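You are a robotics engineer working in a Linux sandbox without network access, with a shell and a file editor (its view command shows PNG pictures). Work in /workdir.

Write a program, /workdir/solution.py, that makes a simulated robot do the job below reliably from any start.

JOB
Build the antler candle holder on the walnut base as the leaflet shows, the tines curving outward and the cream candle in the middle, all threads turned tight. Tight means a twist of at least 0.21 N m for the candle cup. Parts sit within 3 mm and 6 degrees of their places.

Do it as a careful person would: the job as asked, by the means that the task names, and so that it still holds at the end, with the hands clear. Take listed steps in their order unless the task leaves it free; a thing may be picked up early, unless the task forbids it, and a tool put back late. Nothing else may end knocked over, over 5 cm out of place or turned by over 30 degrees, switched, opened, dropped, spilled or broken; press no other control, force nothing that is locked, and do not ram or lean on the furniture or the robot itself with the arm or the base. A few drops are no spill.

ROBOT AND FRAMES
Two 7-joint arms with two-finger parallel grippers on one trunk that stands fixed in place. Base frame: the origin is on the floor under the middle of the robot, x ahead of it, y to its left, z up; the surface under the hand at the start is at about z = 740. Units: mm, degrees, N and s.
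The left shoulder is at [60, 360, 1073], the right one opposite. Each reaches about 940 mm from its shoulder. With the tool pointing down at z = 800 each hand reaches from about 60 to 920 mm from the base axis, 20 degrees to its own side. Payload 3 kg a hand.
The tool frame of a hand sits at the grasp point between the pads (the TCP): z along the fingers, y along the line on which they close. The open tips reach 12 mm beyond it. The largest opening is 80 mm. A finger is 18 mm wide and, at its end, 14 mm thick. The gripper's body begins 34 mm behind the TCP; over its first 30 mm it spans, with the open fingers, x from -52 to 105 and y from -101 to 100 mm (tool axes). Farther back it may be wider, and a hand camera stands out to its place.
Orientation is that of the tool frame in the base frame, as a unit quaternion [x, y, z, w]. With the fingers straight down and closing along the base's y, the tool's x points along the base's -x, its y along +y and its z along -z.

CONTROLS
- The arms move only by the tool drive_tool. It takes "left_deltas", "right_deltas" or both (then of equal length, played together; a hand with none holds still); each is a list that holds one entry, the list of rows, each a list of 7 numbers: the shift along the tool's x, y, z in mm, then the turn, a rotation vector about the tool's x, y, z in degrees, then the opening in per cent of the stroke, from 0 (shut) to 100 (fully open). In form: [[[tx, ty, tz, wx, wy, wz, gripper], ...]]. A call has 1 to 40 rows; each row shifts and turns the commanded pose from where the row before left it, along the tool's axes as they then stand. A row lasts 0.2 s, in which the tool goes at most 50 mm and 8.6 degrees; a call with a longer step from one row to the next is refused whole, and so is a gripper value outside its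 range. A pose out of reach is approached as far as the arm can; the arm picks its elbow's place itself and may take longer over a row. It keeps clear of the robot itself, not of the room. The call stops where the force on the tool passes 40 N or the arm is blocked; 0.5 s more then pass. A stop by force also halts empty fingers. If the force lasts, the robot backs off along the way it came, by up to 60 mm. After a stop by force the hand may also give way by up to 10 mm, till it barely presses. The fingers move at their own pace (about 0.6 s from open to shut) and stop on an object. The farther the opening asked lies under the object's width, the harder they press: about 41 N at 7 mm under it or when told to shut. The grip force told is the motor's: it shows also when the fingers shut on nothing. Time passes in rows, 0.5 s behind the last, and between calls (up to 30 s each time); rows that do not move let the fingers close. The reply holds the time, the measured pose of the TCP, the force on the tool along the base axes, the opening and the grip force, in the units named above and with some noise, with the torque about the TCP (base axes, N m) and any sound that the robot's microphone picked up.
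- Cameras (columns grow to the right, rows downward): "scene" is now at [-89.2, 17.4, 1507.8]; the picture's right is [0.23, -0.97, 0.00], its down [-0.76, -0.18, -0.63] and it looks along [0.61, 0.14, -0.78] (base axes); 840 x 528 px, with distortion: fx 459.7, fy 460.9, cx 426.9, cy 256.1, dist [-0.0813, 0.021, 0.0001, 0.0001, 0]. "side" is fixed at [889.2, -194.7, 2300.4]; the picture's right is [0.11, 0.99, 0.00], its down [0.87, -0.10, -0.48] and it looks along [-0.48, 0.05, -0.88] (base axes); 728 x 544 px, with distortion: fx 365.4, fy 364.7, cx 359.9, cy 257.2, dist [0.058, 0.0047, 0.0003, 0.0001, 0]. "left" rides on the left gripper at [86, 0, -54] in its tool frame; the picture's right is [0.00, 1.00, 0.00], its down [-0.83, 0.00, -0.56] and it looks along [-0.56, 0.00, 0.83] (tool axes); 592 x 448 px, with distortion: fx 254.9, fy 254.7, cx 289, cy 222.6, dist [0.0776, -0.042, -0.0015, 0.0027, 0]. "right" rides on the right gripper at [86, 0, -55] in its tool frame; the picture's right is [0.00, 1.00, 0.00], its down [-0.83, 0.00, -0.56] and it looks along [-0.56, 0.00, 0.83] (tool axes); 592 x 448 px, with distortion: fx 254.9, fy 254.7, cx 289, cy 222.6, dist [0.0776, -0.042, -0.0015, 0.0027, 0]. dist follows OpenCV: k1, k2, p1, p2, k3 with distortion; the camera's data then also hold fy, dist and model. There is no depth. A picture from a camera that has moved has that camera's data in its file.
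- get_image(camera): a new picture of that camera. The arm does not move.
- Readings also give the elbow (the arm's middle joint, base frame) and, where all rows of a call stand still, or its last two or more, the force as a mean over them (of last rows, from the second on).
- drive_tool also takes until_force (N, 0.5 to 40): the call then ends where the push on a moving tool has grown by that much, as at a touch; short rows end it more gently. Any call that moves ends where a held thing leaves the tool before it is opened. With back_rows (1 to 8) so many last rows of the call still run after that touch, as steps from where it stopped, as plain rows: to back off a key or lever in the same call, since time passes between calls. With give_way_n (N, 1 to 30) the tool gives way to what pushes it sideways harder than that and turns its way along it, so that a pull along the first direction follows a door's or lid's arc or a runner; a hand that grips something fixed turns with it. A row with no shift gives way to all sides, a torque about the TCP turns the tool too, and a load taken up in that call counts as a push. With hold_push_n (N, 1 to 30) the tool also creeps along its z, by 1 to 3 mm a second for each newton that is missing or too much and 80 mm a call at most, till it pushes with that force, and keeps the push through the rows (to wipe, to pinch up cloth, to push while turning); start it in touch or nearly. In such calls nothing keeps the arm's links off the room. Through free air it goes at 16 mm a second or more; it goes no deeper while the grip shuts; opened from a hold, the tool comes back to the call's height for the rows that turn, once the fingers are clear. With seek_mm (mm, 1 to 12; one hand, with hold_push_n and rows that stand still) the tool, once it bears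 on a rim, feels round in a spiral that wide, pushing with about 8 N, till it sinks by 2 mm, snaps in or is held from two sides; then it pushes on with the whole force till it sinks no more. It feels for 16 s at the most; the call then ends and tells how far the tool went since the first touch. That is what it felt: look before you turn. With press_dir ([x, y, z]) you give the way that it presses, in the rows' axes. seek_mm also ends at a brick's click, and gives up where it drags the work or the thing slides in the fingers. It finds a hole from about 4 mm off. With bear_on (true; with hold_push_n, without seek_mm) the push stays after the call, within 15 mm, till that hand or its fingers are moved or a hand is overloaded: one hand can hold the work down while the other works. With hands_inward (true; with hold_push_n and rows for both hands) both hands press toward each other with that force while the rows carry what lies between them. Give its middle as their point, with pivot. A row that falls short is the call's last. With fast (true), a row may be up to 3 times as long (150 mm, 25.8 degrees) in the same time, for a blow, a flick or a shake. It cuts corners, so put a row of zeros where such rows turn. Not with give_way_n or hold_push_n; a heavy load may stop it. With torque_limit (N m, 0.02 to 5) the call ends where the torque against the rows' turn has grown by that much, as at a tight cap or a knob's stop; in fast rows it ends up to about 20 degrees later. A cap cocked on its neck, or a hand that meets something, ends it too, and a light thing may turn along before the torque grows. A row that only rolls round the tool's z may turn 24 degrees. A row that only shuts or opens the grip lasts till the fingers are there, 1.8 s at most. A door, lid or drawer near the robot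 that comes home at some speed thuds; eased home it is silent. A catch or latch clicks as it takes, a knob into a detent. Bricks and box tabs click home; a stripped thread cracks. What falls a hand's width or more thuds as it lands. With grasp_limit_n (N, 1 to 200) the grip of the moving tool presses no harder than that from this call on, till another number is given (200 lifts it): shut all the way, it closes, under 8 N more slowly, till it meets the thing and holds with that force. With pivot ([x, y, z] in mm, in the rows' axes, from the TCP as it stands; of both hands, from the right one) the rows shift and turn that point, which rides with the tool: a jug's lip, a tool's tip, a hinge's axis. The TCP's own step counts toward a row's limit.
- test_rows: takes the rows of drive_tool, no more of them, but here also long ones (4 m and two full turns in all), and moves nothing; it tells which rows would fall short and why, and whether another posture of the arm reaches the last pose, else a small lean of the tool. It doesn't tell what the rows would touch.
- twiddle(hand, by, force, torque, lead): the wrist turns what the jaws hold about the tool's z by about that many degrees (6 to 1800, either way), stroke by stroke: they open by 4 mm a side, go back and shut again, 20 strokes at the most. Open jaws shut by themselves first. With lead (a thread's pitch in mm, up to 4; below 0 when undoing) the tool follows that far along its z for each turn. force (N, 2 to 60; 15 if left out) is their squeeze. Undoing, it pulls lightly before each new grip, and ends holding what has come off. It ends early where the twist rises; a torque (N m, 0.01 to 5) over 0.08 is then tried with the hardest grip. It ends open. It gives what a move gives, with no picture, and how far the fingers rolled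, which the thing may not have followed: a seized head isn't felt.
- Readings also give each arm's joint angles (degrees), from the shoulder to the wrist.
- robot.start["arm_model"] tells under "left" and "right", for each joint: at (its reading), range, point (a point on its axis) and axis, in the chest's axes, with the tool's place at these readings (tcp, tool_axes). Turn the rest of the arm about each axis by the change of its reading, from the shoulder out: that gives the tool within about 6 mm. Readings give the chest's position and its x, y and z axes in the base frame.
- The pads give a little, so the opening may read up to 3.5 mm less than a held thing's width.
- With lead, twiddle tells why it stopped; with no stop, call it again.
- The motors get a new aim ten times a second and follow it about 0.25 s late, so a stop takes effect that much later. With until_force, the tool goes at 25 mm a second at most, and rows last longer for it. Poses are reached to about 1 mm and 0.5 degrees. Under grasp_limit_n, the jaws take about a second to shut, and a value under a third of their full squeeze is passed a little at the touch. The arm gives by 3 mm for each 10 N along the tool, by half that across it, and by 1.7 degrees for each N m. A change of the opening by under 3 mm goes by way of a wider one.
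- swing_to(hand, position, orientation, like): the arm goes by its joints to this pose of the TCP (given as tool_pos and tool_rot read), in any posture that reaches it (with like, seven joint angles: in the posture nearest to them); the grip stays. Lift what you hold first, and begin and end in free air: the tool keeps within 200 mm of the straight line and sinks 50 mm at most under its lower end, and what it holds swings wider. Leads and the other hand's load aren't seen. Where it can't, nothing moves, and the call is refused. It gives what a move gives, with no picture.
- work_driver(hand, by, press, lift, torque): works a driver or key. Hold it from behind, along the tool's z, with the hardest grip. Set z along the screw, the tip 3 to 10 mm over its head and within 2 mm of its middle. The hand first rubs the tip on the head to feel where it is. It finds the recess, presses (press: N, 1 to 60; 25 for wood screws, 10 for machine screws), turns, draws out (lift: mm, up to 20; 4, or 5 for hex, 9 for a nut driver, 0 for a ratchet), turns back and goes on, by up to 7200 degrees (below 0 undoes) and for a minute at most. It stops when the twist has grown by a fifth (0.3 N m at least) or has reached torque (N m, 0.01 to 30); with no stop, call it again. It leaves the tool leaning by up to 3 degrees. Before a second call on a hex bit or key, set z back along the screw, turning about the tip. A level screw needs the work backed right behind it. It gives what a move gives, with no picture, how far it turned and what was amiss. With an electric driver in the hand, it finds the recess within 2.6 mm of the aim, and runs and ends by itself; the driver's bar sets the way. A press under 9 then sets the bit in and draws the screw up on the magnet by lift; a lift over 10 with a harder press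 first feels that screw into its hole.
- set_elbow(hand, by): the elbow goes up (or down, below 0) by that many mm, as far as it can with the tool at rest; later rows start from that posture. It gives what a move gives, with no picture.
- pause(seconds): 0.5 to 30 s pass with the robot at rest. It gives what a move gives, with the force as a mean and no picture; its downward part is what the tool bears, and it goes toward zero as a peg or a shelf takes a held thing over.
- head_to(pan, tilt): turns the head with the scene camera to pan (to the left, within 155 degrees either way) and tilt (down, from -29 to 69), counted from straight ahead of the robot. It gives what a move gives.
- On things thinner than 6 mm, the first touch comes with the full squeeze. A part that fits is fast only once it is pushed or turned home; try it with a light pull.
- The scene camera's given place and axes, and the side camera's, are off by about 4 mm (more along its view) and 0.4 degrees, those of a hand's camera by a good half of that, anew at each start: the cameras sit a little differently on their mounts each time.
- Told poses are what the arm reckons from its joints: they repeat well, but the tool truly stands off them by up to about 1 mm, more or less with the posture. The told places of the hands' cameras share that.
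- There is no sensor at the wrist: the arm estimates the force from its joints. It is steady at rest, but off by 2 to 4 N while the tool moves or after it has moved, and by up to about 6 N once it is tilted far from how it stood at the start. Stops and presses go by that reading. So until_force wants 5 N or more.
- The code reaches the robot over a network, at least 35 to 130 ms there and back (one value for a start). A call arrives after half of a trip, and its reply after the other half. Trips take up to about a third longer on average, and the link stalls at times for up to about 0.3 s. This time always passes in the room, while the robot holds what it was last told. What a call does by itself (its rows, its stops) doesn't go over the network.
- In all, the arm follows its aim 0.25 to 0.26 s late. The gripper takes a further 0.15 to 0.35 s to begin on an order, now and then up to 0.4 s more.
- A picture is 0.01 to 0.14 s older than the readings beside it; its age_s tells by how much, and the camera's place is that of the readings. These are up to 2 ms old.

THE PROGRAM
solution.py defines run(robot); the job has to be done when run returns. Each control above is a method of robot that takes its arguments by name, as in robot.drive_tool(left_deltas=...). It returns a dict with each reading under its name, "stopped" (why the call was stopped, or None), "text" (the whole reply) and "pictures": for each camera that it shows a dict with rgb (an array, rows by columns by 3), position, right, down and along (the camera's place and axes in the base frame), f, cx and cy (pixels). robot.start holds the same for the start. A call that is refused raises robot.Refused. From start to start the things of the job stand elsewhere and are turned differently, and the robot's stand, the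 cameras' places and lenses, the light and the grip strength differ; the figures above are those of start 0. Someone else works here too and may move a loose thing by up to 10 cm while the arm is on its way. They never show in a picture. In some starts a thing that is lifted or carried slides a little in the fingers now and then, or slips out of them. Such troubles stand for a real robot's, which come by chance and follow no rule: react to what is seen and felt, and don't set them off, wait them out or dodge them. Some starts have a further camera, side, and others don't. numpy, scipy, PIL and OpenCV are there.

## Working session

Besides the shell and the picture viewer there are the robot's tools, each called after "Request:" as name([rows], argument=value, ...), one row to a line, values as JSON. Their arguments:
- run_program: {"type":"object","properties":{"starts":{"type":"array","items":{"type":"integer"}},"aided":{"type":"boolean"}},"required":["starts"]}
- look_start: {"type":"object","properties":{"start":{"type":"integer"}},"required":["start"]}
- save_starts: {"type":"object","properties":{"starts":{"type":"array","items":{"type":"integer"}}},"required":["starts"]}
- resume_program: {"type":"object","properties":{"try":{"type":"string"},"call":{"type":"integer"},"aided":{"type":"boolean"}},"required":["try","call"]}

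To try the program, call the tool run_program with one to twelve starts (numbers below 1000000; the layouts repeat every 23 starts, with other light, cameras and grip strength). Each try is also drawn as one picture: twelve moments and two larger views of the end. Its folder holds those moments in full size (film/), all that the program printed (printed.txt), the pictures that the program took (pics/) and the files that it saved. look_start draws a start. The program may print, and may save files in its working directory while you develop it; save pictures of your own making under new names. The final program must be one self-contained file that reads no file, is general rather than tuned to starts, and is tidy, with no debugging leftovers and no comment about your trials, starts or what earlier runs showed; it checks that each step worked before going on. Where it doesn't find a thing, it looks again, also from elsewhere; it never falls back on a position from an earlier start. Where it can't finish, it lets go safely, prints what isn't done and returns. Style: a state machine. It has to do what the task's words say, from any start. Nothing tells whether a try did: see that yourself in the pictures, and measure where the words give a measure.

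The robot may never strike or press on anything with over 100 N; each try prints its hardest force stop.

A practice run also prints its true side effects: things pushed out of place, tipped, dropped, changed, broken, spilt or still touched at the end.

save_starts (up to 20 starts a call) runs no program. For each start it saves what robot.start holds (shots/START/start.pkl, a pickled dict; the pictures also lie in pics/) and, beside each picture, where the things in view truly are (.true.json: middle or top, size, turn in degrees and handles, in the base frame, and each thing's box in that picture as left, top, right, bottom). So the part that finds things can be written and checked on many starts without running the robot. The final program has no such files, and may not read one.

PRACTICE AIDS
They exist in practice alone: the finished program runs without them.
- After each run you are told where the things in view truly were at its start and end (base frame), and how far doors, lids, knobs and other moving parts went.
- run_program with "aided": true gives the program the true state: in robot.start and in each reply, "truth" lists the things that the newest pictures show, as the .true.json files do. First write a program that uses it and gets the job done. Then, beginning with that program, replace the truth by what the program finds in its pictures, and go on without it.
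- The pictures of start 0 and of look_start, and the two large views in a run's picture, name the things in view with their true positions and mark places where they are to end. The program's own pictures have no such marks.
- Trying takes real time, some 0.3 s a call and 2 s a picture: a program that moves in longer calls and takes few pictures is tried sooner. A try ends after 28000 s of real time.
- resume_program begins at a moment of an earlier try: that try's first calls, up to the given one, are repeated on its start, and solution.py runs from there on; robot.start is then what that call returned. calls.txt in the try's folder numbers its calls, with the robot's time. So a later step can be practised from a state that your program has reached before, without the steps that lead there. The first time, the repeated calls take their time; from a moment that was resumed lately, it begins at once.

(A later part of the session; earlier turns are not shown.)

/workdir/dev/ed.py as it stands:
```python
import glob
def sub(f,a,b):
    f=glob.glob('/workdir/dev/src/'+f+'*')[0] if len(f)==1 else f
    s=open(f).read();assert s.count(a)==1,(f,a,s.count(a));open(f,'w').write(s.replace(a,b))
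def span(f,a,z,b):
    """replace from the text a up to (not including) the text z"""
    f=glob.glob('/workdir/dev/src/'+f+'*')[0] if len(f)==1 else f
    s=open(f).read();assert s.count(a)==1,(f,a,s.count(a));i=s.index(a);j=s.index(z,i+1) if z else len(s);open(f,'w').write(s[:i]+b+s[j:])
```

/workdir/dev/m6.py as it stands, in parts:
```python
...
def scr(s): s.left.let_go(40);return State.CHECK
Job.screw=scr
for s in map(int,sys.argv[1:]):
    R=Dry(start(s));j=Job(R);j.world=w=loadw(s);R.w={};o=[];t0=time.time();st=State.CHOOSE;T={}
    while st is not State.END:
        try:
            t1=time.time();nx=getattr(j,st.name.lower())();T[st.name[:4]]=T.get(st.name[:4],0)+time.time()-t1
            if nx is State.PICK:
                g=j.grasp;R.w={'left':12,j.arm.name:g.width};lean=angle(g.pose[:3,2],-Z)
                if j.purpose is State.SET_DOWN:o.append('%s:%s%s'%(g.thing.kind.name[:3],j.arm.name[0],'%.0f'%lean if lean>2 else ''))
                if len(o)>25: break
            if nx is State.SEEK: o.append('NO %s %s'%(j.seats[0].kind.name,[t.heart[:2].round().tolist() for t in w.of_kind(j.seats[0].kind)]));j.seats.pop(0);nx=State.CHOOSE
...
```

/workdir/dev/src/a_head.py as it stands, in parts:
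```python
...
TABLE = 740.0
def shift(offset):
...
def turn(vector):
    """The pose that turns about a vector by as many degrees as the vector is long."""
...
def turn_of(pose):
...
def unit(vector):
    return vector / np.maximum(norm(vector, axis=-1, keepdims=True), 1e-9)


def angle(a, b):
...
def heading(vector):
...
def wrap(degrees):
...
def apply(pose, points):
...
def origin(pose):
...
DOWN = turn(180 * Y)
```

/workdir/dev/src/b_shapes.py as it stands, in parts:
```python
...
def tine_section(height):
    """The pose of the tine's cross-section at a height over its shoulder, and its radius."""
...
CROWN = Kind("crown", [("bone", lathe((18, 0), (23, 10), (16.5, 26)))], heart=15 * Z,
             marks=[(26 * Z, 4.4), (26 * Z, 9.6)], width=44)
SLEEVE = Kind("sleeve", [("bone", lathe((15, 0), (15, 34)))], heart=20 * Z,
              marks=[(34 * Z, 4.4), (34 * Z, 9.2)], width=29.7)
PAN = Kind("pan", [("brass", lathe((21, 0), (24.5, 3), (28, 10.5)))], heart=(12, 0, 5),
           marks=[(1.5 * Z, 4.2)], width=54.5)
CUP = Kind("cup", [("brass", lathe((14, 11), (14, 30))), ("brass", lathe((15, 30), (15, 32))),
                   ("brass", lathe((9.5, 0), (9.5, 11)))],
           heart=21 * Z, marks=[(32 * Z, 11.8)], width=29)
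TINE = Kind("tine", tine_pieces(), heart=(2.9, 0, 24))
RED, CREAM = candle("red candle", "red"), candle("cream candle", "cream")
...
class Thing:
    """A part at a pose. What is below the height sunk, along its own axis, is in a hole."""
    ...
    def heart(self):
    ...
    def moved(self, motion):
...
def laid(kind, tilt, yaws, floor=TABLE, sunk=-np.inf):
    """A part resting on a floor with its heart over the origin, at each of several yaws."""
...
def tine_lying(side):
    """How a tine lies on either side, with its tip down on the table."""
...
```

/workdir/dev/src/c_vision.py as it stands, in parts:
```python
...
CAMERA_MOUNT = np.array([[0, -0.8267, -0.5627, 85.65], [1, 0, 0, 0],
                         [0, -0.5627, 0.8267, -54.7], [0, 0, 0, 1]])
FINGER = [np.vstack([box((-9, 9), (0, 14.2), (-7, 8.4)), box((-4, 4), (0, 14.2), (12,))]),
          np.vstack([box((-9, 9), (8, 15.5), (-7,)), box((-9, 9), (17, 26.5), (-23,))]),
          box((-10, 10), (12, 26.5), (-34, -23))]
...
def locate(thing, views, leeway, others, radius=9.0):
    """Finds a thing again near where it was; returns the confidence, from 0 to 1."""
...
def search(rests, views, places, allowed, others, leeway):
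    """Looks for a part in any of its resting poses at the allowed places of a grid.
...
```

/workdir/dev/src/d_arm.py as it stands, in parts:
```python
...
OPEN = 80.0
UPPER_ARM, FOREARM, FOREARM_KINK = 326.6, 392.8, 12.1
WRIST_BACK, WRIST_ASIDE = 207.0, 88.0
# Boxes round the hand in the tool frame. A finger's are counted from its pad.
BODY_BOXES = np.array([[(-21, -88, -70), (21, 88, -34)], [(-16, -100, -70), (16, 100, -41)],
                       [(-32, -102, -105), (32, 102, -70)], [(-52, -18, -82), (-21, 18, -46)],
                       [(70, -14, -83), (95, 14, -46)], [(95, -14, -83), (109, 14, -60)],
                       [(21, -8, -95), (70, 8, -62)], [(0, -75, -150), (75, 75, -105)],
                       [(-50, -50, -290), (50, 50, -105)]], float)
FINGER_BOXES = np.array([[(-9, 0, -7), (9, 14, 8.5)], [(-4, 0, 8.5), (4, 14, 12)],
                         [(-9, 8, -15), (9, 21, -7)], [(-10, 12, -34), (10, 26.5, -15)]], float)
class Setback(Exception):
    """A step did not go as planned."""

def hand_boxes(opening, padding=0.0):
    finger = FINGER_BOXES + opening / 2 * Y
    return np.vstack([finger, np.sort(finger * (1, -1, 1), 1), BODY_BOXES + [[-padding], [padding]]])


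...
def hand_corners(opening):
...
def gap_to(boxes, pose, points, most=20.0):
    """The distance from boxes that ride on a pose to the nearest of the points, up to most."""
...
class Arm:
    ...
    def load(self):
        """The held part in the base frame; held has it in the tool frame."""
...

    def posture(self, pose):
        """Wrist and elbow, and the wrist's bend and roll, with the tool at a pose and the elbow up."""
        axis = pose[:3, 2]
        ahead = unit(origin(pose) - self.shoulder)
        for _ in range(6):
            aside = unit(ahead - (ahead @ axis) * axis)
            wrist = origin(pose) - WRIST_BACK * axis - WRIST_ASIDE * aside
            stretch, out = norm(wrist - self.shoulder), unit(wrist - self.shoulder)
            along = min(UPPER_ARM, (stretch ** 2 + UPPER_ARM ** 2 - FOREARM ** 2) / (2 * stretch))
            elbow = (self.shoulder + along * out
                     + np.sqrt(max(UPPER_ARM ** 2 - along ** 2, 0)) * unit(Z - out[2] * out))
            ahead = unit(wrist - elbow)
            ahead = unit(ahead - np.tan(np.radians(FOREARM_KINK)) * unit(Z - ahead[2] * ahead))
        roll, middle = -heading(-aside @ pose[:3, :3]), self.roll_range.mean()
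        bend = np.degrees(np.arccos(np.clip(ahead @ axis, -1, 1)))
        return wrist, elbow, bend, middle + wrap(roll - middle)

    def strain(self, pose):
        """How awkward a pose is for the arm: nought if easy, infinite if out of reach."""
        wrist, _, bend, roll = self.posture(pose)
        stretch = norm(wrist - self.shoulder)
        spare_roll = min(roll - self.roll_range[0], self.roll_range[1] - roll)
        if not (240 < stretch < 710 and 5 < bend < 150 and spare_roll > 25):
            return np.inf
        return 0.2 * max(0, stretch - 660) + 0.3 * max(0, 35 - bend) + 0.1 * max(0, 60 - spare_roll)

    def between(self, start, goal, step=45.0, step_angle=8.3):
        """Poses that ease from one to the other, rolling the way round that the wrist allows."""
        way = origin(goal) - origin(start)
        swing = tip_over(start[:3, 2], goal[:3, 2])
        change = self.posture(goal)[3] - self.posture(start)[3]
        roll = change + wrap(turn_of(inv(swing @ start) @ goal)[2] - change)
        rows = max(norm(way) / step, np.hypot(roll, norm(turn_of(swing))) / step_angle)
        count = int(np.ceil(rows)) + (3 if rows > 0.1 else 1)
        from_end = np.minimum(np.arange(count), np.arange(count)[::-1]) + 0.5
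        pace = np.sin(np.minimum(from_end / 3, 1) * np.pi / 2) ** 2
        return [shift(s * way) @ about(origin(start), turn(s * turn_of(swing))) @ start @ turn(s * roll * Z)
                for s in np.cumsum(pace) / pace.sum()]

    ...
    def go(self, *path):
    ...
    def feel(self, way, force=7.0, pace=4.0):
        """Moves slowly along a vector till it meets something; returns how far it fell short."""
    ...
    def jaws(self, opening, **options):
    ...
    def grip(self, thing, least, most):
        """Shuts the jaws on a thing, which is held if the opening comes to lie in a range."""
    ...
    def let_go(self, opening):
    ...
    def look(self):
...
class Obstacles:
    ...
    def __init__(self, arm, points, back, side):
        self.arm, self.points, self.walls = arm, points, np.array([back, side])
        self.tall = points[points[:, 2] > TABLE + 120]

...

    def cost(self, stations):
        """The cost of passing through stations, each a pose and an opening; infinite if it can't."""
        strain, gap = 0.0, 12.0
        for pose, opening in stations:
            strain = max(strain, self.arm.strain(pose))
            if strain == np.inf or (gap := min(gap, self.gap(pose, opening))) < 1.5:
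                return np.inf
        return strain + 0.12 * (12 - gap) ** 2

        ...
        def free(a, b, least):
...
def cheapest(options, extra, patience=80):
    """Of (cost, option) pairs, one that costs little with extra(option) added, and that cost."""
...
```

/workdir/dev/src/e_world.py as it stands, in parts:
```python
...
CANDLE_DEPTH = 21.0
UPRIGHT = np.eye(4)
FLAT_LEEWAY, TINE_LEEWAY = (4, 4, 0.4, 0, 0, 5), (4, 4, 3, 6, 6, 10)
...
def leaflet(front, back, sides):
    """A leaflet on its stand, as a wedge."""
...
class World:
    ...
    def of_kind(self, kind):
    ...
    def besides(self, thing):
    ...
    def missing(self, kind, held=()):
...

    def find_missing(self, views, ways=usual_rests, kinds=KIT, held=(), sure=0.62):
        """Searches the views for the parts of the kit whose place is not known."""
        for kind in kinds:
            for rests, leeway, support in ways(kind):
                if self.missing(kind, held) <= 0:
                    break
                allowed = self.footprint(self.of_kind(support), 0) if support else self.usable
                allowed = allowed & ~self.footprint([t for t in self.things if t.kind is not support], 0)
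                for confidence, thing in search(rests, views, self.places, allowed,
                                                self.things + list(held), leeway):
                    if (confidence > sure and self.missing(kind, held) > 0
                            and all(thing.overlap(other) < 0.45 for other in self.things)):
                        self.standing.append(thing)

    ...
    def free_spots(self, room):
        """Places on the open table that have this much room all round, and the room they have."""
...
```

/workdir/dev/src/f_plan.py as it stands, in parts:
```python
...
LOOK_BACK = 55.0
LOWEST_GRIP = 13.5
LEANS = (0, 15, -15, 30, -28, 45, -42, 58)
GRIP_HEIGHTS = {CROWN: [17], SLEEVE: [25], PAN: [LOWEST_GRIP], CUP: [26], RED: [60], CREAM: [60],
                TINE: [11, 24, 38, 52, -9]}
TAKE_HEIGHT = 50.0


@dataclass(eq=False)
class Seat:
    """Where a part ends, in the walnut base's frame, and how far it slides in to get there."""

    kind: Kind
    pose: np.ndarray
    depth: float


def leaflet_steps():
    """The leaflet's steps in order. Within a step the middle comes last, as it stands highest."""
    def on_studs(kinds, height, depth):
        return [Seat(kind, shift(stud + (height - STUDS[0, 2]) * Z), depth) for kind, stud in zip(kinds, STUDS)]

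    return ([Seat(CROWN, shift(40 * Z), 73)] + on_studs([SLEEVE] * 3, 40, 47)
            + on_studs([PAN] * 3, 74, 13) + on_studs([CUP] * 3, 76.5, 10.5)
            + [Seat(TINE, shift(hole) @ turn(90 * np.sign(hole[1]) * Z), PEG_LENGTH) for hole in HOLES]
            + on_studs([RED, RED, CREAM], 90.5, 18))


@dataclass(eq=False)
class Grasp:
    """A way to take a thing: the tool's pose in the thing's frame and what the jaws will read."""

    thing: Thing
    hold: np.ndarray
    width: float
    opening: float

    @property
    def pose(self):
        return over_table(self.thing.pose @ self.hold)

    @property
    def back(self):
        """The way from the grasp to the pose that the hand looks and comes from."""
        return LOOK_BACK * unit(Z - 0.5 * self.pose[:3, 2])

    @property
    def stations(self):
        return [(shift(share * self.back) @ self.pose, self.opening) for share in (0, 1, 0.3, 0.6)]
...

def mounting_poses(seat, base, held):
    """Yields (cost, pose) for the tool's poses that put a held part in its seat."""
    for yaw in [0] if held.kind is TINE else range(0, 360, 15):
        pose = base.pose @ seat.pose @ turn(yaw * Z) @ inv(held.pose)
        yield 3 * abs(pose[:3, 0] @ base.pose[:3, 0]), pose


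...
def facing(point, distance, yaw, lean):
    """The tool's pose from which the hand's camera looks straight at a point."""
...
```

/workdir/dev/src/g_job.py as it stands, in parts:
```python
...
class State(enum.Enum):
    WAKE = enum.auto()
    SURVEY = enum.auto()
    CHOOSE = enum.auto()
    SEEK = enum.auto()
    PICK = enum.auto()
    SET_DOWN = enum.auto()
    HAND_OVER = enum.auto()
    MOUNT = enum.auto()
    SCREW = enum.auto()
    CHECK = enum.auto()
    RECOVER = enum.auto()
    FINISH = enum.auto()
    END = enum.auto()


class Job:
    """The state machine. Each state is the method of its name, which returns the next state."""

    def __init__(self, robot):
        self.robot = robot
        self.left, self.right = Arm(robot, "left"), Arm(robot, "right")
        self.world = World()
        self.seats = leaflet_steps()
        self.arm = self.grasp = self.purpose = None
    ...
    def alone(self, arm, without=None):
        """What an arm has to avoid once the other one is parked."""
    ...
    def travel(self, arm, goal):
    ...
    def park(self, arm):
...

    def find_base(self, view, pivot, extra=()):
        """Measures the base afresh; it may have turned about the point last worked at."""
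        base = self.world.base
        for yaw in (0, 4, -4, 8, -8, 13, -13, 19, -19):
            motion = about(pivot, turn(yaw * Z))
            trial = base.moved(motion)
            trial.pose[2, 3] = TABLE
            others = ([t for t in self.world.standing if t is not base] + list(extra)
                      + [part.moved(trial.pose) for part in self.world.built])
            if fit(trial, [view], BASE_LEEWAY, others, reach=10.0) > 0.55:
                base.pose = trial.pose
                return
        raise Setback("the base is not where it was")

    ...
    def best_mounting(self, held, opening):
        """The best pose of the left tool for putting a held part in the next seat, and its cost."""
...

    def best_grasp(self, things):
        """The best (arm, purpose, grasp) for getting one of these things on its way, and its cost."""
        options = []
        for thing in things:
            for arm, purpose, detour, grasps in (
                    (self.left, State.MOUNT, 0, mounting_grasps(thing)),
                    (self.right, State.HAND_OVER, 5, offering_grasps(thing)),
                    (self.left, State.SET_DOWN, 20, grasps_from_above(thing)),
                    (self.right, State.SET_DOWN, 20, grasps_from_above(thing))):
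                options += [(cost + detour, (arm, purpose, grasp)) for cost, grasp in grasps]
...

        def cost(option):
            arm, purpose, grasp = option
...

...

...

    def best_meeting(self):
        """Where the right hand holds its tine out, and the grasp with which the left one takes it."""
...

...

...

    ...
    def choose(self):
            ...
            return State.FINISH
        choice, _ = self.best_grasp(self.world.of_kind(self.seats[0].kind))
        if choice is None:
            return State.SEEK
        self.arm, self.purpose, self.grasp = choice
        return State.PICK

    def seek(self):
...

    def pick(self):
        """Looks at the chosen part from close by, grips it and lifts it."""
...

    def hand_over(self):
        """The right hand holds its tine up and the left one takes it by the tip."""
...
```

View /workdir/v/a.png

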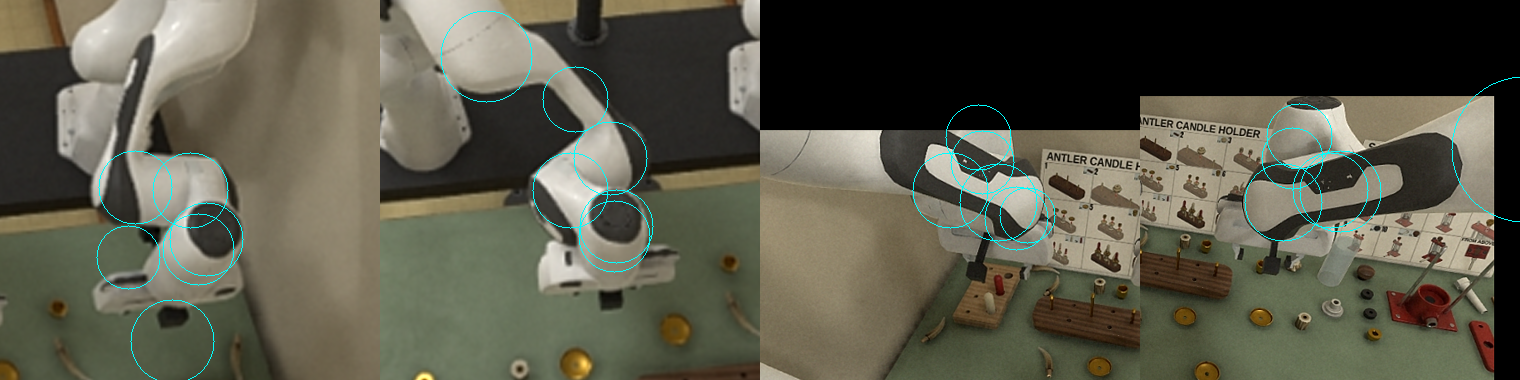

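```bash
cd /workdir/dev && python - <<'EOF'
from ed import *
sub('d','[(-50, -50, -290), (50, 50, -105)]','[(-45, -45, -160), (45, 45, -105)]')
span('d','    def posture(self','    def between(','''    def posture(self, pose):
        """Estimates the arm's stretch, its wrist's bend and roll, and the centres of LIMB_RADII."""
        axis, ahead = pose[:3, 2], unit(origin(pose) - self.shoulder)
        leftward = unit(np.cross(Z, ahead))
        upward, inward = np.cross(axis, leftward), -np.sign(self.shoulder[1])
        knuckle = origin(pose) - WRIST_BACK * axis
        for _ in range(3):
            rise = ahead @ upward
            aside = ahead + (np.hypot(rise, 0.38) - rise) * upward + 0.11 * inward * leftward
            aside = unit(aside - (aside @ axis) * axis)
            wrist = knuckle - WRIST_ASIDE * aside
            stretch, out = norm(wrist - self.shoulder), unit(wrist - self.shoulder)
            cosine = (stretch ** 2 + FOREARM ** 2 - UPPER_ARM ** 2) / (2 * stretch * FOREARM)
            dip = np.arccos(min(cosine, 1)) + np.radians(FOREARM_KINK)
            ahead = np.cos(dip) * out - np.sin(dip) * unit(Z - out[2] * out)
        roll, middle = -heading(-aside @ pose[:3, :3]), self.roll_range.mean()
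        plate = wrist + 75 * inward * np.cross(aside, axis)
        limbs = np.array([knuckle + 40 * axis, knuckle, knuckle - 38 * axis, (wrist + knuckle) / 2,
                          wrist, plate, plate - 100 * ahead, wrist - 220 * ahead])
        return stretch, heading((ahead @ axis, ahead @ aside)), middle + wrap(roll - middle), limbs

    def strain(self, pose):
        """How awkward a pose is for the arm: nought if easy, infinite if out of reach."""
        stretch, bend, roll, _ = self.posture(pose)
        spare_roll = min(roll - self.roll_range[0], self.roll_range[1] - roll)
        if not (240 < stretch < 715 and -10 < bend < 150 and spare_roll > 18):
            return np.inf
        return 0.15 * max(0, stretch - 665) + 0.1 * max(0, 20 - bend) + 0.15 * max(0, 45 - spare_roll)

''')
sub('d','# Boxes round the hand','LIMB_RADII = np.array([48, 50, 50, 52, 55, 60, 50, 70])\n# Boxes round the hand')
span('d','''        self.tall = points''','    def cost(self','''        self.tree = cKDTree(points, balanced_tree=False)

    def gap(self, pose, opening, carrying=False):
        """The room left round the hand and forearm at a pose, up to 20 mm."""
        corners = apply(pose, hand_corners(round(opening)))
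        if corners[:, 2].min() < TABLE + 0.9 or corners[-8 * len(BODY_BOXES):, 2].min() < TABLE + 3:
            return 0.0
        limbs = self.arm.posture(pose)[3]
        limb_room = np.minimum((self.walls - limbs[:, :2]).min(1),
                               self.tree.query(limbs, distance_upper_bound=95)[0])
        gap = min((self.walls - corners[:, :2]).min(), (limb_room - LIMB_RADII).min(), 20.0)
        if gap <= 0:
            return 0.0
        boxes = hand_boxes(opening)
        if carrying and self.arm.held:
            cloud = self.arm.held.cloud
            boxes = np.vstack([boxes, [[cloud.min(0), cloud.max(0)]]])
            corners = np.vstack([corners, apply(pose, cloud)])
        near = self.points
        for axis in (2, 1, 0):
            low, high = corners[:, axis].min() - gap, corners[:, axis].max() + gap
            near = near[(near[:, axis] > low) & (near[:, axis] < high)]
        return gap_to(boxes, pose, near, gap)

''')
sub('d','def hand_boxes(opening, padding=0.0):','def hand_boxes(opening):')
sub('d','BODY_BOXES + [[-padding], [padding]]])','BODY_BOXES])')
sub('a','''    return vector / np.maximum(norm(vector, axis=-1, keepdims=True), 1e-9)''','''    return vector / np.sqrt((vector * vector).sum(-1, keepdims=True) + 1e-18)''')
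span('f','''@dataclass(eq=False)
class Grasp''','def mounting_poses','''@dataclass(eq=False)
class Grasp:
    """A way to take a thing.

    hold is the tool's pose in the thing's frame, width what the jaws will read, play how much
    wider than needed they come, and short how far the TCP stays off the thing's axis.
    """

    thing: Thing
    hold: np.ndarray
    width: float
    play: float = 16.0
    short: tuple = (0.0, 0.0, 0.0)

    @property
    def back(self):
        """The way from the grasp to the pose that the hand looks and comes from."""
        _, across, along = (self.thing.pose @ self.hold)[:3, :3].T
        return LOOK_BACK * unit(Z - across[2] * across - 0.5 * along)

    @functools.cached_property
    def opening(self):
        own = apply(inv(self.hold), self.thing.kind.cloud) + self.short
        back = self.back @ (self.thing.pose @ self.hold)[:3, :3]
        own = np.vstack([own - share * back for share in (0, 0.1, 0.2)])
        between = own[(abs(own[:, 0]) < 11) & (own[:, 2] < 12)]
        return max(self.width, 2 * abs(between[:, 1]).max(initial=0)) + self.play

    @property
    def pose(self):
        """The tool's pose, raised as far as the fingertips need to clear the table."""
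        pose = self.thing.pose @ self.hold @ shift(np.negative(self.short))
        tips = apply(pose, hand_corners(round(self.opening))[:16 * len(FINGER_BOXES)])
        return shift(max(0, TABLE + TIP_CLEARANCE - tips[:, 2].min()) * Z) @ pose

    @property
    def stations(self):
        pose, back = self.pose, self.back
        return [(shift(share * back) @ pose, self.opening) for share in (0, 1, 0.3, 0.6)]

    @property
    def flaw(self):
        """The cost of a thing that lies off the pads' middle; infinite if it can't be gripped."""
        pose = self.pose
        x, y, z = origin(inv(pose) @ self.thing.pose @ self.hold)
        if (abs(x) > 7 or abs(y) > 3 or z > 9 or self.opening > OPEN
                or gap_to(BODY_BOXES, pose, self.thing.cloud, 2.0) < 2):
            return np.inf
        return 0.6 * max(0, abs(x) - 3) + 0.8 * max(0, z - 5)


@dataclass(eq=False)
class Drag(Grasp):
    """A way to slide a thing over the table with the shut fingertips, through some offsets."""

    offsets: tuple = ()
    opening = flaw = 0.0

    @property
    def stations(self):
        pose = self.pose
        return super().stations + [(shift(offset) @ pose, 0.0) for offset in
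                                   (*along(self.offsets), self.offsets[-1] + self.back)]


def along(offsets, step=15.0):
    """Points on the way from nought through some offsets."""
    return np.vstack([np.linspace(a, b, int(norm(b - a) / step) + 2)[1:]
                      for a, b in zip((np.zeros(3), *offsets), offsets)])


def sections(thing, heights=None):
    """Yields (cost, pose, width) for the cross-sections at which a thing may be gripped."""
    for rank, height in enumerate(heights or GRIP_HEIGHTS[thing.kind]):
        section, radius = tine_section(height) if thing.kind is TINE else (shift(height * Z), thing.kind.width / 2)
        yield 0.4 * rank ** 2, thing.pose @ section, 2 * radius


def plain_grasps(thing, heights=None, leans=LEANS):
    """Yields (cost, grasp) for the ways to close level jaws squarely across a thing's axis."""
    for cost, section, width in sections(thing, heights):
        axis = section[:3, 2]
        for yaw in range(0, 360, 15) if abs(axis[2]) > 0.99 else heading(axis) + np.array([90, 270]):
            for lean, play in itertools.product(leans, (16, 8)):
                pose = shift(origin(section)) @ turn(yaw * Z) @ DOWN @ turn(lean * Y)
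                yield cost + 0.1 * abs(lean) + (16 - play) / 4, Grasp(thing, inv(thing.pose) @ pose, width, play)


@functools.cache
def slanted_tools():
    """Orientations of the tool of any yaw that lean and tilt sideways as well."""
    shares = (np.arange(2500)[:, None] * (0.819173, 0.671044, 0.549700)) % 1
    return [turn(360 * a * Z) @ DOWN @ turn((60 * b - 30) * X) @ turn((108 * c - 45) * Y) for a, b, c in shares]


def cramped_grasps(thing):
    """Yields (cost, grasp) for grasps with the jaws askew or just the fingertips, for tight spots."""
    shorts = itertools.cycle([(0, 0, 0), (0, 0, 6), (4, 0, 3), (-4, 0, 3), (0, 0, 3)])
    for cost, section, width in sections(thing):
        place = inv(thing.pose) @ shift(origin(section))
        for tool, short in zip(slanted_tools(), shorts):
            skew = np.degrees(np.arcsin(min(1, abs(tool[:3, 1] @ section[:3, 2]))))
            if skew < MOST_SKEW[thing.kind]:
                yield (cost + 3 + 10 * (1 + tool[2, 2]) + 14 * (skew / MOST_SKEW[thing.kind]) ** 2,
                       Grasp(thing, place @ tool, width, 7, short))


def drags(pan, offsets):
    """Yields (cost, drag) for the ways to pull a pan with the fingertips inside its rim."""
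    for tool in slanted_tools():
        tips = apply(tool, np.vstack([FINGER[0], FINGER[0] * (1, -1, 1)]))
        tips -= tips[:, 2].min() * Z
        low = tips[tips[:, 2] < pan.kind.height - 3]
        for ahead in (14, 10, 5, 0):
            place = ahead * unit(offsets[-1]) - tips[tips[:, 2] < 2].mean(0) * (1, 1, 0)
            if (norm((low + place)[:, :2], axis=1) < 18 + 0.5 * low[:, 2]).all():
                height = PAN_FLOOR - (apply(tool, FINGER[0][0]) - tips[0])[2]
                pose = shift(origin(pan.pose) + place + height * Z) @ tool
                yield 10 * (1 + tool[2, 2]), Drag(pan, inv(pan.pose) @ pose, 0, offsets=offsets)
                break


def tine_takes(tine):
    """Yields (cost, grasp) for the ways to take a tine from its tip, so that its peg is free."""
    section, radius = tine_section(TAKE_HEIGHT)
    for slant, spin in itertools.product((26, 16, 6), (0, 180)):
        hold = shift(origin(section)) @ turn(slant * Y) @ turn(spin * Z) @ DOWN
        yield 0.1 * (26 - slant), Grasp(tine, hold, 2 * radius + 1, 14)


def mounting_grasps(thing):
    """The grasps with which a thing can go straight to its seat."""
    if thing.axis[2] < 0.9:
        return []
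    return tine_takes(thing) if thing.kind is TINE else plain_grasps(thing, leans=[0])


def offering_grasps(thing):
    """The grasps with which a lying tine can be held out to the other hand, tip first."""
    if thing.kind is not TINE or abs(thing.axis[2]) > 0.4:
        return []
    return [(cost, grasp) for cost, grasp in plain_grasps(thing, GRIP_HEIGHTS[TINE][:1], [0])
            if grasp.pose[:3, 0] @ thing.axis < 0]


''')
sub('f','LOWEST_GRIP = 13.5\n','TIP_CLEARANCE, PAN_FLOOR = 1.5, 4.0\n')
sub('f','PAN: [LOWEST_GRIP]','PAN: [10]')
sub('f','TAKE_HEIGHT = 50.0','MOST_SKEW = {CROWN: 15, SLEEVE: 26, PAN: 3, CUP: 16, RED: 7, CREAM: 7, TINE: 60}\nTAKE_HEIGHT = 50.0')
sub('f','''        _, across, along = (self''','''        _, across, ahead = (self''')
sub('f','across - 0.5 * along)','across - 0.5 * ahead)')
span('g','    def best_grasp(','    def best_meeting','''    def best_of(self, ways):
        """The best (arm, purpose, grasp) and its cost, of ways given as (arm, purpose, grasps)."""
        obstacles = functools.cache(self.alone)

        def cost(option):
            arm, purpose, grasp = option
            if arm.strain(grasp.pose) == np.inf or (total := grasp.flaw) == np.inf:
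                return np.inf
            total += obstacles(arm, grasp.thing).cost(grasp.stations)
            total += 8 * sum(np.allclose(grasp.pose, pose, atol=(0.3, 0.3, 0.3, 8)) for pose in self.failed_grasps)
            if total < np.inf and purpose is State.MOUNT and grasp.thing.kind is TINE:
                total += self.best_mounting(Thing(TINE, inv(grasp.hold)), grasp.opening)[1]
            return total

        return cheapest([(own + DETOURS[purpose], (arm, purpose, grasp))
                         for arm, purpose, grasps in ways for own, grasp in grasps], cost)

    def arms_near(self, thing):
        return [arm for arm in (self.left, self.right) if norm(thing.heart - arm.shoulder) < 980]

    def relays(self, things, grasps):
        return [(arm, State.SET_DOWN, grasps(thing)) for thing in things for arm in self.arms_near(thing)]

    def free_slides(self, thing):
        """The shortest ways to slide a thing toward the robot, clear of the leaflets' front."""
        tree = cKDTree(self.world.cloud(thing))
        front = min((leaflet.kind.corners[:, 0].min() for leaflet in self.world.leaflets), default=np.inf)
        length = max(40.0, origin(thing.pose)[0] - (front - 35))
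        slides = [(side * Y - share * length * X,) for share in (1, 0.7, 0.4) for side in (0, 25, -25)]
        return [offsets for offsets in slides
                if tree.query(thing.cloud[::5] + along(offsets)[:, None])[0].min() > 5][:2]

    def ways_to(self, things):
        """Yields the ways to get one of these things on its way: the simple ones, then last resorts."""
        ways = [(self.left, State.MOUNT, list(mounting_grasps(thing))) for thing in things]
        ways += [(self.right, State.HAND_OVER, offering_grasps(thing)) for thing in things]
        yield ways + self.relays(things, plain_grasps), DETOURS[State.SET_DOWN] + 14
        yield ways + self.relays(things, plain_grasps) + self.relays(things, cramped_grasps), np.inf
        yield [(arm, State.DRAG, drags(thing, offsets)) for thing in things if thing.kind is PAN
               for arm in self.arms_near(thing) for offsets in self.free_slides(thing)], np.inf
        for thing in things:
            neighbours = [other for other in self.world.standing if other.kind in GRIP_HEIGHTS
                          and other not in things and norm(other.heart - thing.heart) < 230]
            for other in sorted(neighbours, key=lambda other: norm(other.heart - thing.heart) - 2 * other.heart[2]):
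                yield self.relays([other], plain_grasps) + self.relays([other], cramped_grasps), np.inf

    def best_place(self, arm):
        """The grasp with which to leave the held part on the table, so that it can go on from there."""
        held = arm.held
        taker, next_grasps = ((self.right, offering_grasps) if held.kind is TINE
                              else (self.left, mounting_grasps))
        tilts = [tine_lying(1), tine_lying(-1)] if held.kind is TINE else [UPRIGHT]
        rests = [rest for tilt in tilts for rest in laid(held.kind, tilt, range(0, 360, 30))
                 if (rest.pose @ inv(held.pose))[2, 2] < -0.3]
        handy = np.array([450, self.world.edge - 540, TABLE])
        own, takers = self.alone(arm), self.alone(taker)
        spots = [(0.02 * norm(spot - handy) + 0.15 * max(0, 90 - room), spot)
                 for spot, room in self.world.free_spots(55 if held.kind is TINE else 45)]
        options = [(cost + norm(turn_of(inv(arm.load.pose) @ rest.pose)) / 60,
                    Grasp(rest.moved(shift(spot * (1, 1, 0))), inv(held.pose), arm.width))
                   for cost, spot in sorted(spots, key=lambda pair: pair[0])[:200:8] for rest in rests]

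        def cost(grasp):
            total = own.cost(grasp.stations)
            if total < np.inf:
                total += cheapest(next_grasps(grasp.thing), lambda take: takers.cost(take.stations), 3)[1]
            return total

        return cheapest(options, cost, 12)[0]

''')
sub('g','''        choice, _ = self.best_grasp(self.world.of_kind(self.seats[0].kind))
        if choice is None:
            return State.SEEK
        self.arm, self.purpose, self.grasp = choice
        return State.PICK
''','''        for ways, most in self.ways_to(self.world.of_kind(self.seats[0].kind)):
            choice, cost = self.best_of(ways)
            if cost < most:
                self.arm, self.purpose, self.grasp = choice
                return State.DRAG if self.purpose is State.DRAG else State.PICK
        return State.SEEK
''')
sub('g','    PICK = enum.auto()\n','    DRAG = enum.auto()\n    PICK = enum.auto()\n')
sub('g','class Job:','DETOURS = {State.MOUNT: 0, State.HAND_OVER: 5, State.SET_DOWN: 20, State.DRAG: 20}\n\n\nclass Job:')
span('g','    def pick(self','    def hand_over','''    def reach_for(self, grasp):
        """Looks at the chosen part from close by and feels the fingers down to it."""
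        arm, thing = self.arm, grasp.thing
        self.failed_grasps.append(grasp.pose)
        self.park(self.other(arm))
        arm.opening = max(grasp.opening, 40.0)
        self.travel(arm, shift(grasp.back) @ grasp.pose)
        leeway = TINE_LEEWAY if thing.kind is TINE else FLAT_LEEWAY
        if locate(thing, [arm.look()], np.multiply(leeway, (1, 1, 0.1, 0.5, 0.5, 0.5)),
                  self.world.besides(thing)) < 0.45:
            self.world.standing.remove(thing)
            raise Setback(f"the {thing.kind.name} is not where it was")
        arm.jaws(grasp.opening)
        arm.go(shift(0.8 * grasp.back) @ grasp.pose)
        if arm.feel(origin(grasp.pose) - origin(arm.pose), force=9.0, pace=5.0) > 4:
            raise Setback(f"the fingers met something on the way to the {thing.kind.name}")

    def drag(self):
        """Pulls a pan that can't be gripped where it is out into the open."""
        arm, drag = self.arm, self.grasp
        self.reach_for(drag)
        self.world.standing.remove(drag.thing)
        arm.feel(drag.offsets[-1], force=10.0, pace=5.0)
        arm.go(shift(drag.back) @ arm.aim)
        self.look_for(drag.thing.kind, drag.thing.heart + drag.offsets[-1], arm)
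        return State.CHOOSE

    def pick(self):
        """Grips the chosen part and lifts it."""
        arm, grasp = self.arm, self.grasp
        self.reach_for(grasp)
        arm.grip(grasp.thing, 0.8 * grasp.width - 2, 1.1 * grasp.width + 5)
        self.world.standing.remove(grasp.thing)
        lift = [shift((CANDLE_DEPTH + 4) * Z) @ arm.aim] if grasp.thing.sunk > -np.inf else []
        arm.go(*lift, shift(grasp.back) @ arm.aim)
        self.failed_grasps.pop()
        return self.purpose

    def set_down(self):
        """Leaves the held part on a free place of the table."""
        arm = self.left if self.left.held else self.right
        kind, grasp = arm.held.kind, self.best_place(arm)
        if grasp is None:
            raise Setback(f"there is no free place for the {kind.name}")
        self.park(self.other(arm))
        self.travel(arm, shift(25 * Z) @ grasp.pose)
        if arm.feel(-28 * Z, force=6.0, pace=5.0) > 20:
            raise Setback(f"something is in the way of the {kind.name}")
        arm.let_go(min(OPEN, grasp.opening))
        arm.go(shift(grasp.back) @ arm.aim)
        self.look_for(kind, grasp.thing.heart, arm)
        return State.CHOOSE

''')
sub('g','    def find_base(','''    def look_for(self, kind, point, arm):
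        """Looks at a place from one side after another till a part of this kind is found."""
        before, views = self.world.missing(kind), []
        self.park(self.other(arm))
        obstacles = self.obstacles(arm)
        poses = [facing(point, distance, yaw, lean) for distance in (210, 270)
                 for yaw in range(0, 360, 30) for lean in (15, -10)]
        while len(views) < 3 and self.world.missing(kind) == before:
            def novelty(pose):
                return sum(max(0, 120 - norm(origin(pose @ CAMERA_MOUNT - view.pose))) for view in views) / 10

            pose, _ = cheapest([(norm(origin(pose) - point) / 30 + norm(turn_of(inv(arm.pose) @ pose)) / 40
                                 + novelty(pose), pose) for pose in poses],
                               lambda pose: obstacles.cost([(pose, OPEN)]))
            if pose is None:
                return
            arm.opening = OPEN
            self.travel(arm, pose)
            views.append(arm.look())
            self.world.find_missing(views, kinds=[kind], near=point)

    def find_base(''')
sub('e','held=(), sure=0.62):','held=(), sure=0.62, near=None):')
sub('e','''                for confidence, thing in search(''','''                if near is not None:
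                    allowed &= norm((self.places - near)[..., :2], axis=2) < 90
                for confidence, thing in search(''')
sub('/workdir/dev/m6.py','Job.screw=scr','''Job.screw=scr
_bp=Job.best_place
def bp(s,a): g=_bp(s,a);s.lastp=g and g.thing;return g
Job.best_place=bp
def lf(s,k,p,a): s.world.standing.append(s.grasp.thing.moved(shift(s.grasp.offsets[-1])) if s.purpose is State.DRAG else s.lastp)
Job.look_for=lf''')
span('/workdir/dev/m6.py','            if nx is State.PICK:','                if len(o)>25','''            if nx in(State.PICK,State.DRAG):
                g=j.grasp;R.w={'left':12,j.arm.name:g.width};lean=angle(g.pose[:3,2],-Z);gp=j.alone(j.arm,g.thing).gap(g.pose,g.opening)
                if j.purpose in(State.SET_DOWN,State.DRAG):o.append('%s%s:%s%s%s%s'%('DRAG'*(nx is State.DRAG)+'CLEAR'*(g.thing.kind is not j.seats[0].kind),g.thing.kind.name[:3],j.arm.name[0],'%.0f'%lean if lean>2 else '','o%.0f'%(g.opening-g.width) if g.play==7 else '','g%.0f'%gp if gp<6 else ''))
''')
EOF
(timeout 570 python m6.py $(seq 0 2 21) & timeout 570 python m6.py $(seq 1 2 21); wait) 2>&1| sort -n
```

```text
                      ~~~~~~~~~~~~~~~~~~~~~~~~~~^^
                      ~~~~~~~~~~~~~~~~~~~~~~~~~~^^
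                ~~~~~~~~~~~^^^^^^^^^^^^^^^^^^
                ~~~~~~~~~~~^^^^^^^^^^^^^^^^^^
            ~~~~~~~~~~~~~~~~~~~~~~~~~^^^^^^
            ~~~~~~~~~~~~~~~~~~~~~~~~~^^^^^^
       ~~~~^^^^^^^^^^^^^^^^^^^^^^^^^^^^^
       ~~~~^^^^^^^^^^^^^^^^^^^^^^^^^^^^^
    arm.go(*self.obstacles(arm).route(goal))
    arm.go(*self.obstacles(arm).route(goal))
    for pose in arm.between(a, b, 25.0, 12.0)[1:-1])
    for pose in arm.between(a, b, 25.0, 12.0)[1:-1])
    if free(start, goal, max(room, 4.0)):
    if free(start, goal, max(room, 4.0)):
    rows = max(norm(way) / step, np.hypot(roll, norm(turn_of(swing))) / step_angle)
    rows = max(norm(way) / step, np.hypot(roll, norm(turn_of(swing))) / step_angle)
    self.park(self.other(arm))
    self.park(self.other(arm))
    self.reach_for(grasp)
    self.reach_for(grasp)
    self.travel(arm, self.parking(arm))
    self.travel(arm, self.parking(arm))
    t1=time.time();nx=getattr(j,st.name.lower())();T[st.name[:4]]=T.get(st.name[:4],0)+time.time()-t1
    t1=time.time();nx=getattr(j,st.name.lower())();T[st.name[:4]]=T.get(st.name[:4],0)+time.time()-t1
    ~~~~~~~~~^^^^^^^^^^^^^^^^^
    ~~~~~~~~~^^^^^^^^^^^^^^^^^
    ~~~~~~~~~~~^^^^^^^^^^^^^^^^^^^^^^^^
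    ~~~~~~~~~~~^^^^^^^^^^^^^^^^^^^^^^^^
    ~~~~~~~~~~~~~~^^^^^^^
    ~~~~~~~~~~~~~~^^^^^^^
  File "/workdir/dev/m6.py", line 33, in <module>
  File "/workdir/dev/m6.py", line 33, in <module>
  File "/workdir/dev/src/d_arm.py", line 154, in between
  File "/workdir/dev/src/d_arm.py", line 154, in between
  File "/workdir/dev/src/d_arm.py", line 305, in free
  File "/workdir/dev/src/d_arm.py", line 305, in free
  File "/workdir/dev/src/d_arm.py", line 311, in route
  File "/workdir/dev/src/d_arm.py", line 311, in route
  File "/workdir/dev/src/g_job.py", line 294, in reach_for
  File "/workdir/dev/src/g_job.py", line 294, in reach_for
  File "/workdir/dev/src/g_job.py", line 320, in pick
  File "/workdir/dev/src/g_job.py", line 320, in pick
  File "/workdir/dev/src/g_job.py", line 78, in travel
  File "/workdir/dev/src/g_job.py", line 78, in travel
  File "/workdir/dev/src/g_job.py", line 82, in park
  File "/workdir/dev/src/g_job.py", line 82, in park
Traceback (most recent call last):
Traceback (most recent call last):
ValueError: The truth value of an array with more than one element is ambiguous. Use a.any() or a.all()
ValueError: The truth value of an array with more than one element is ambiguous. Use a.any() or a.all()
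```

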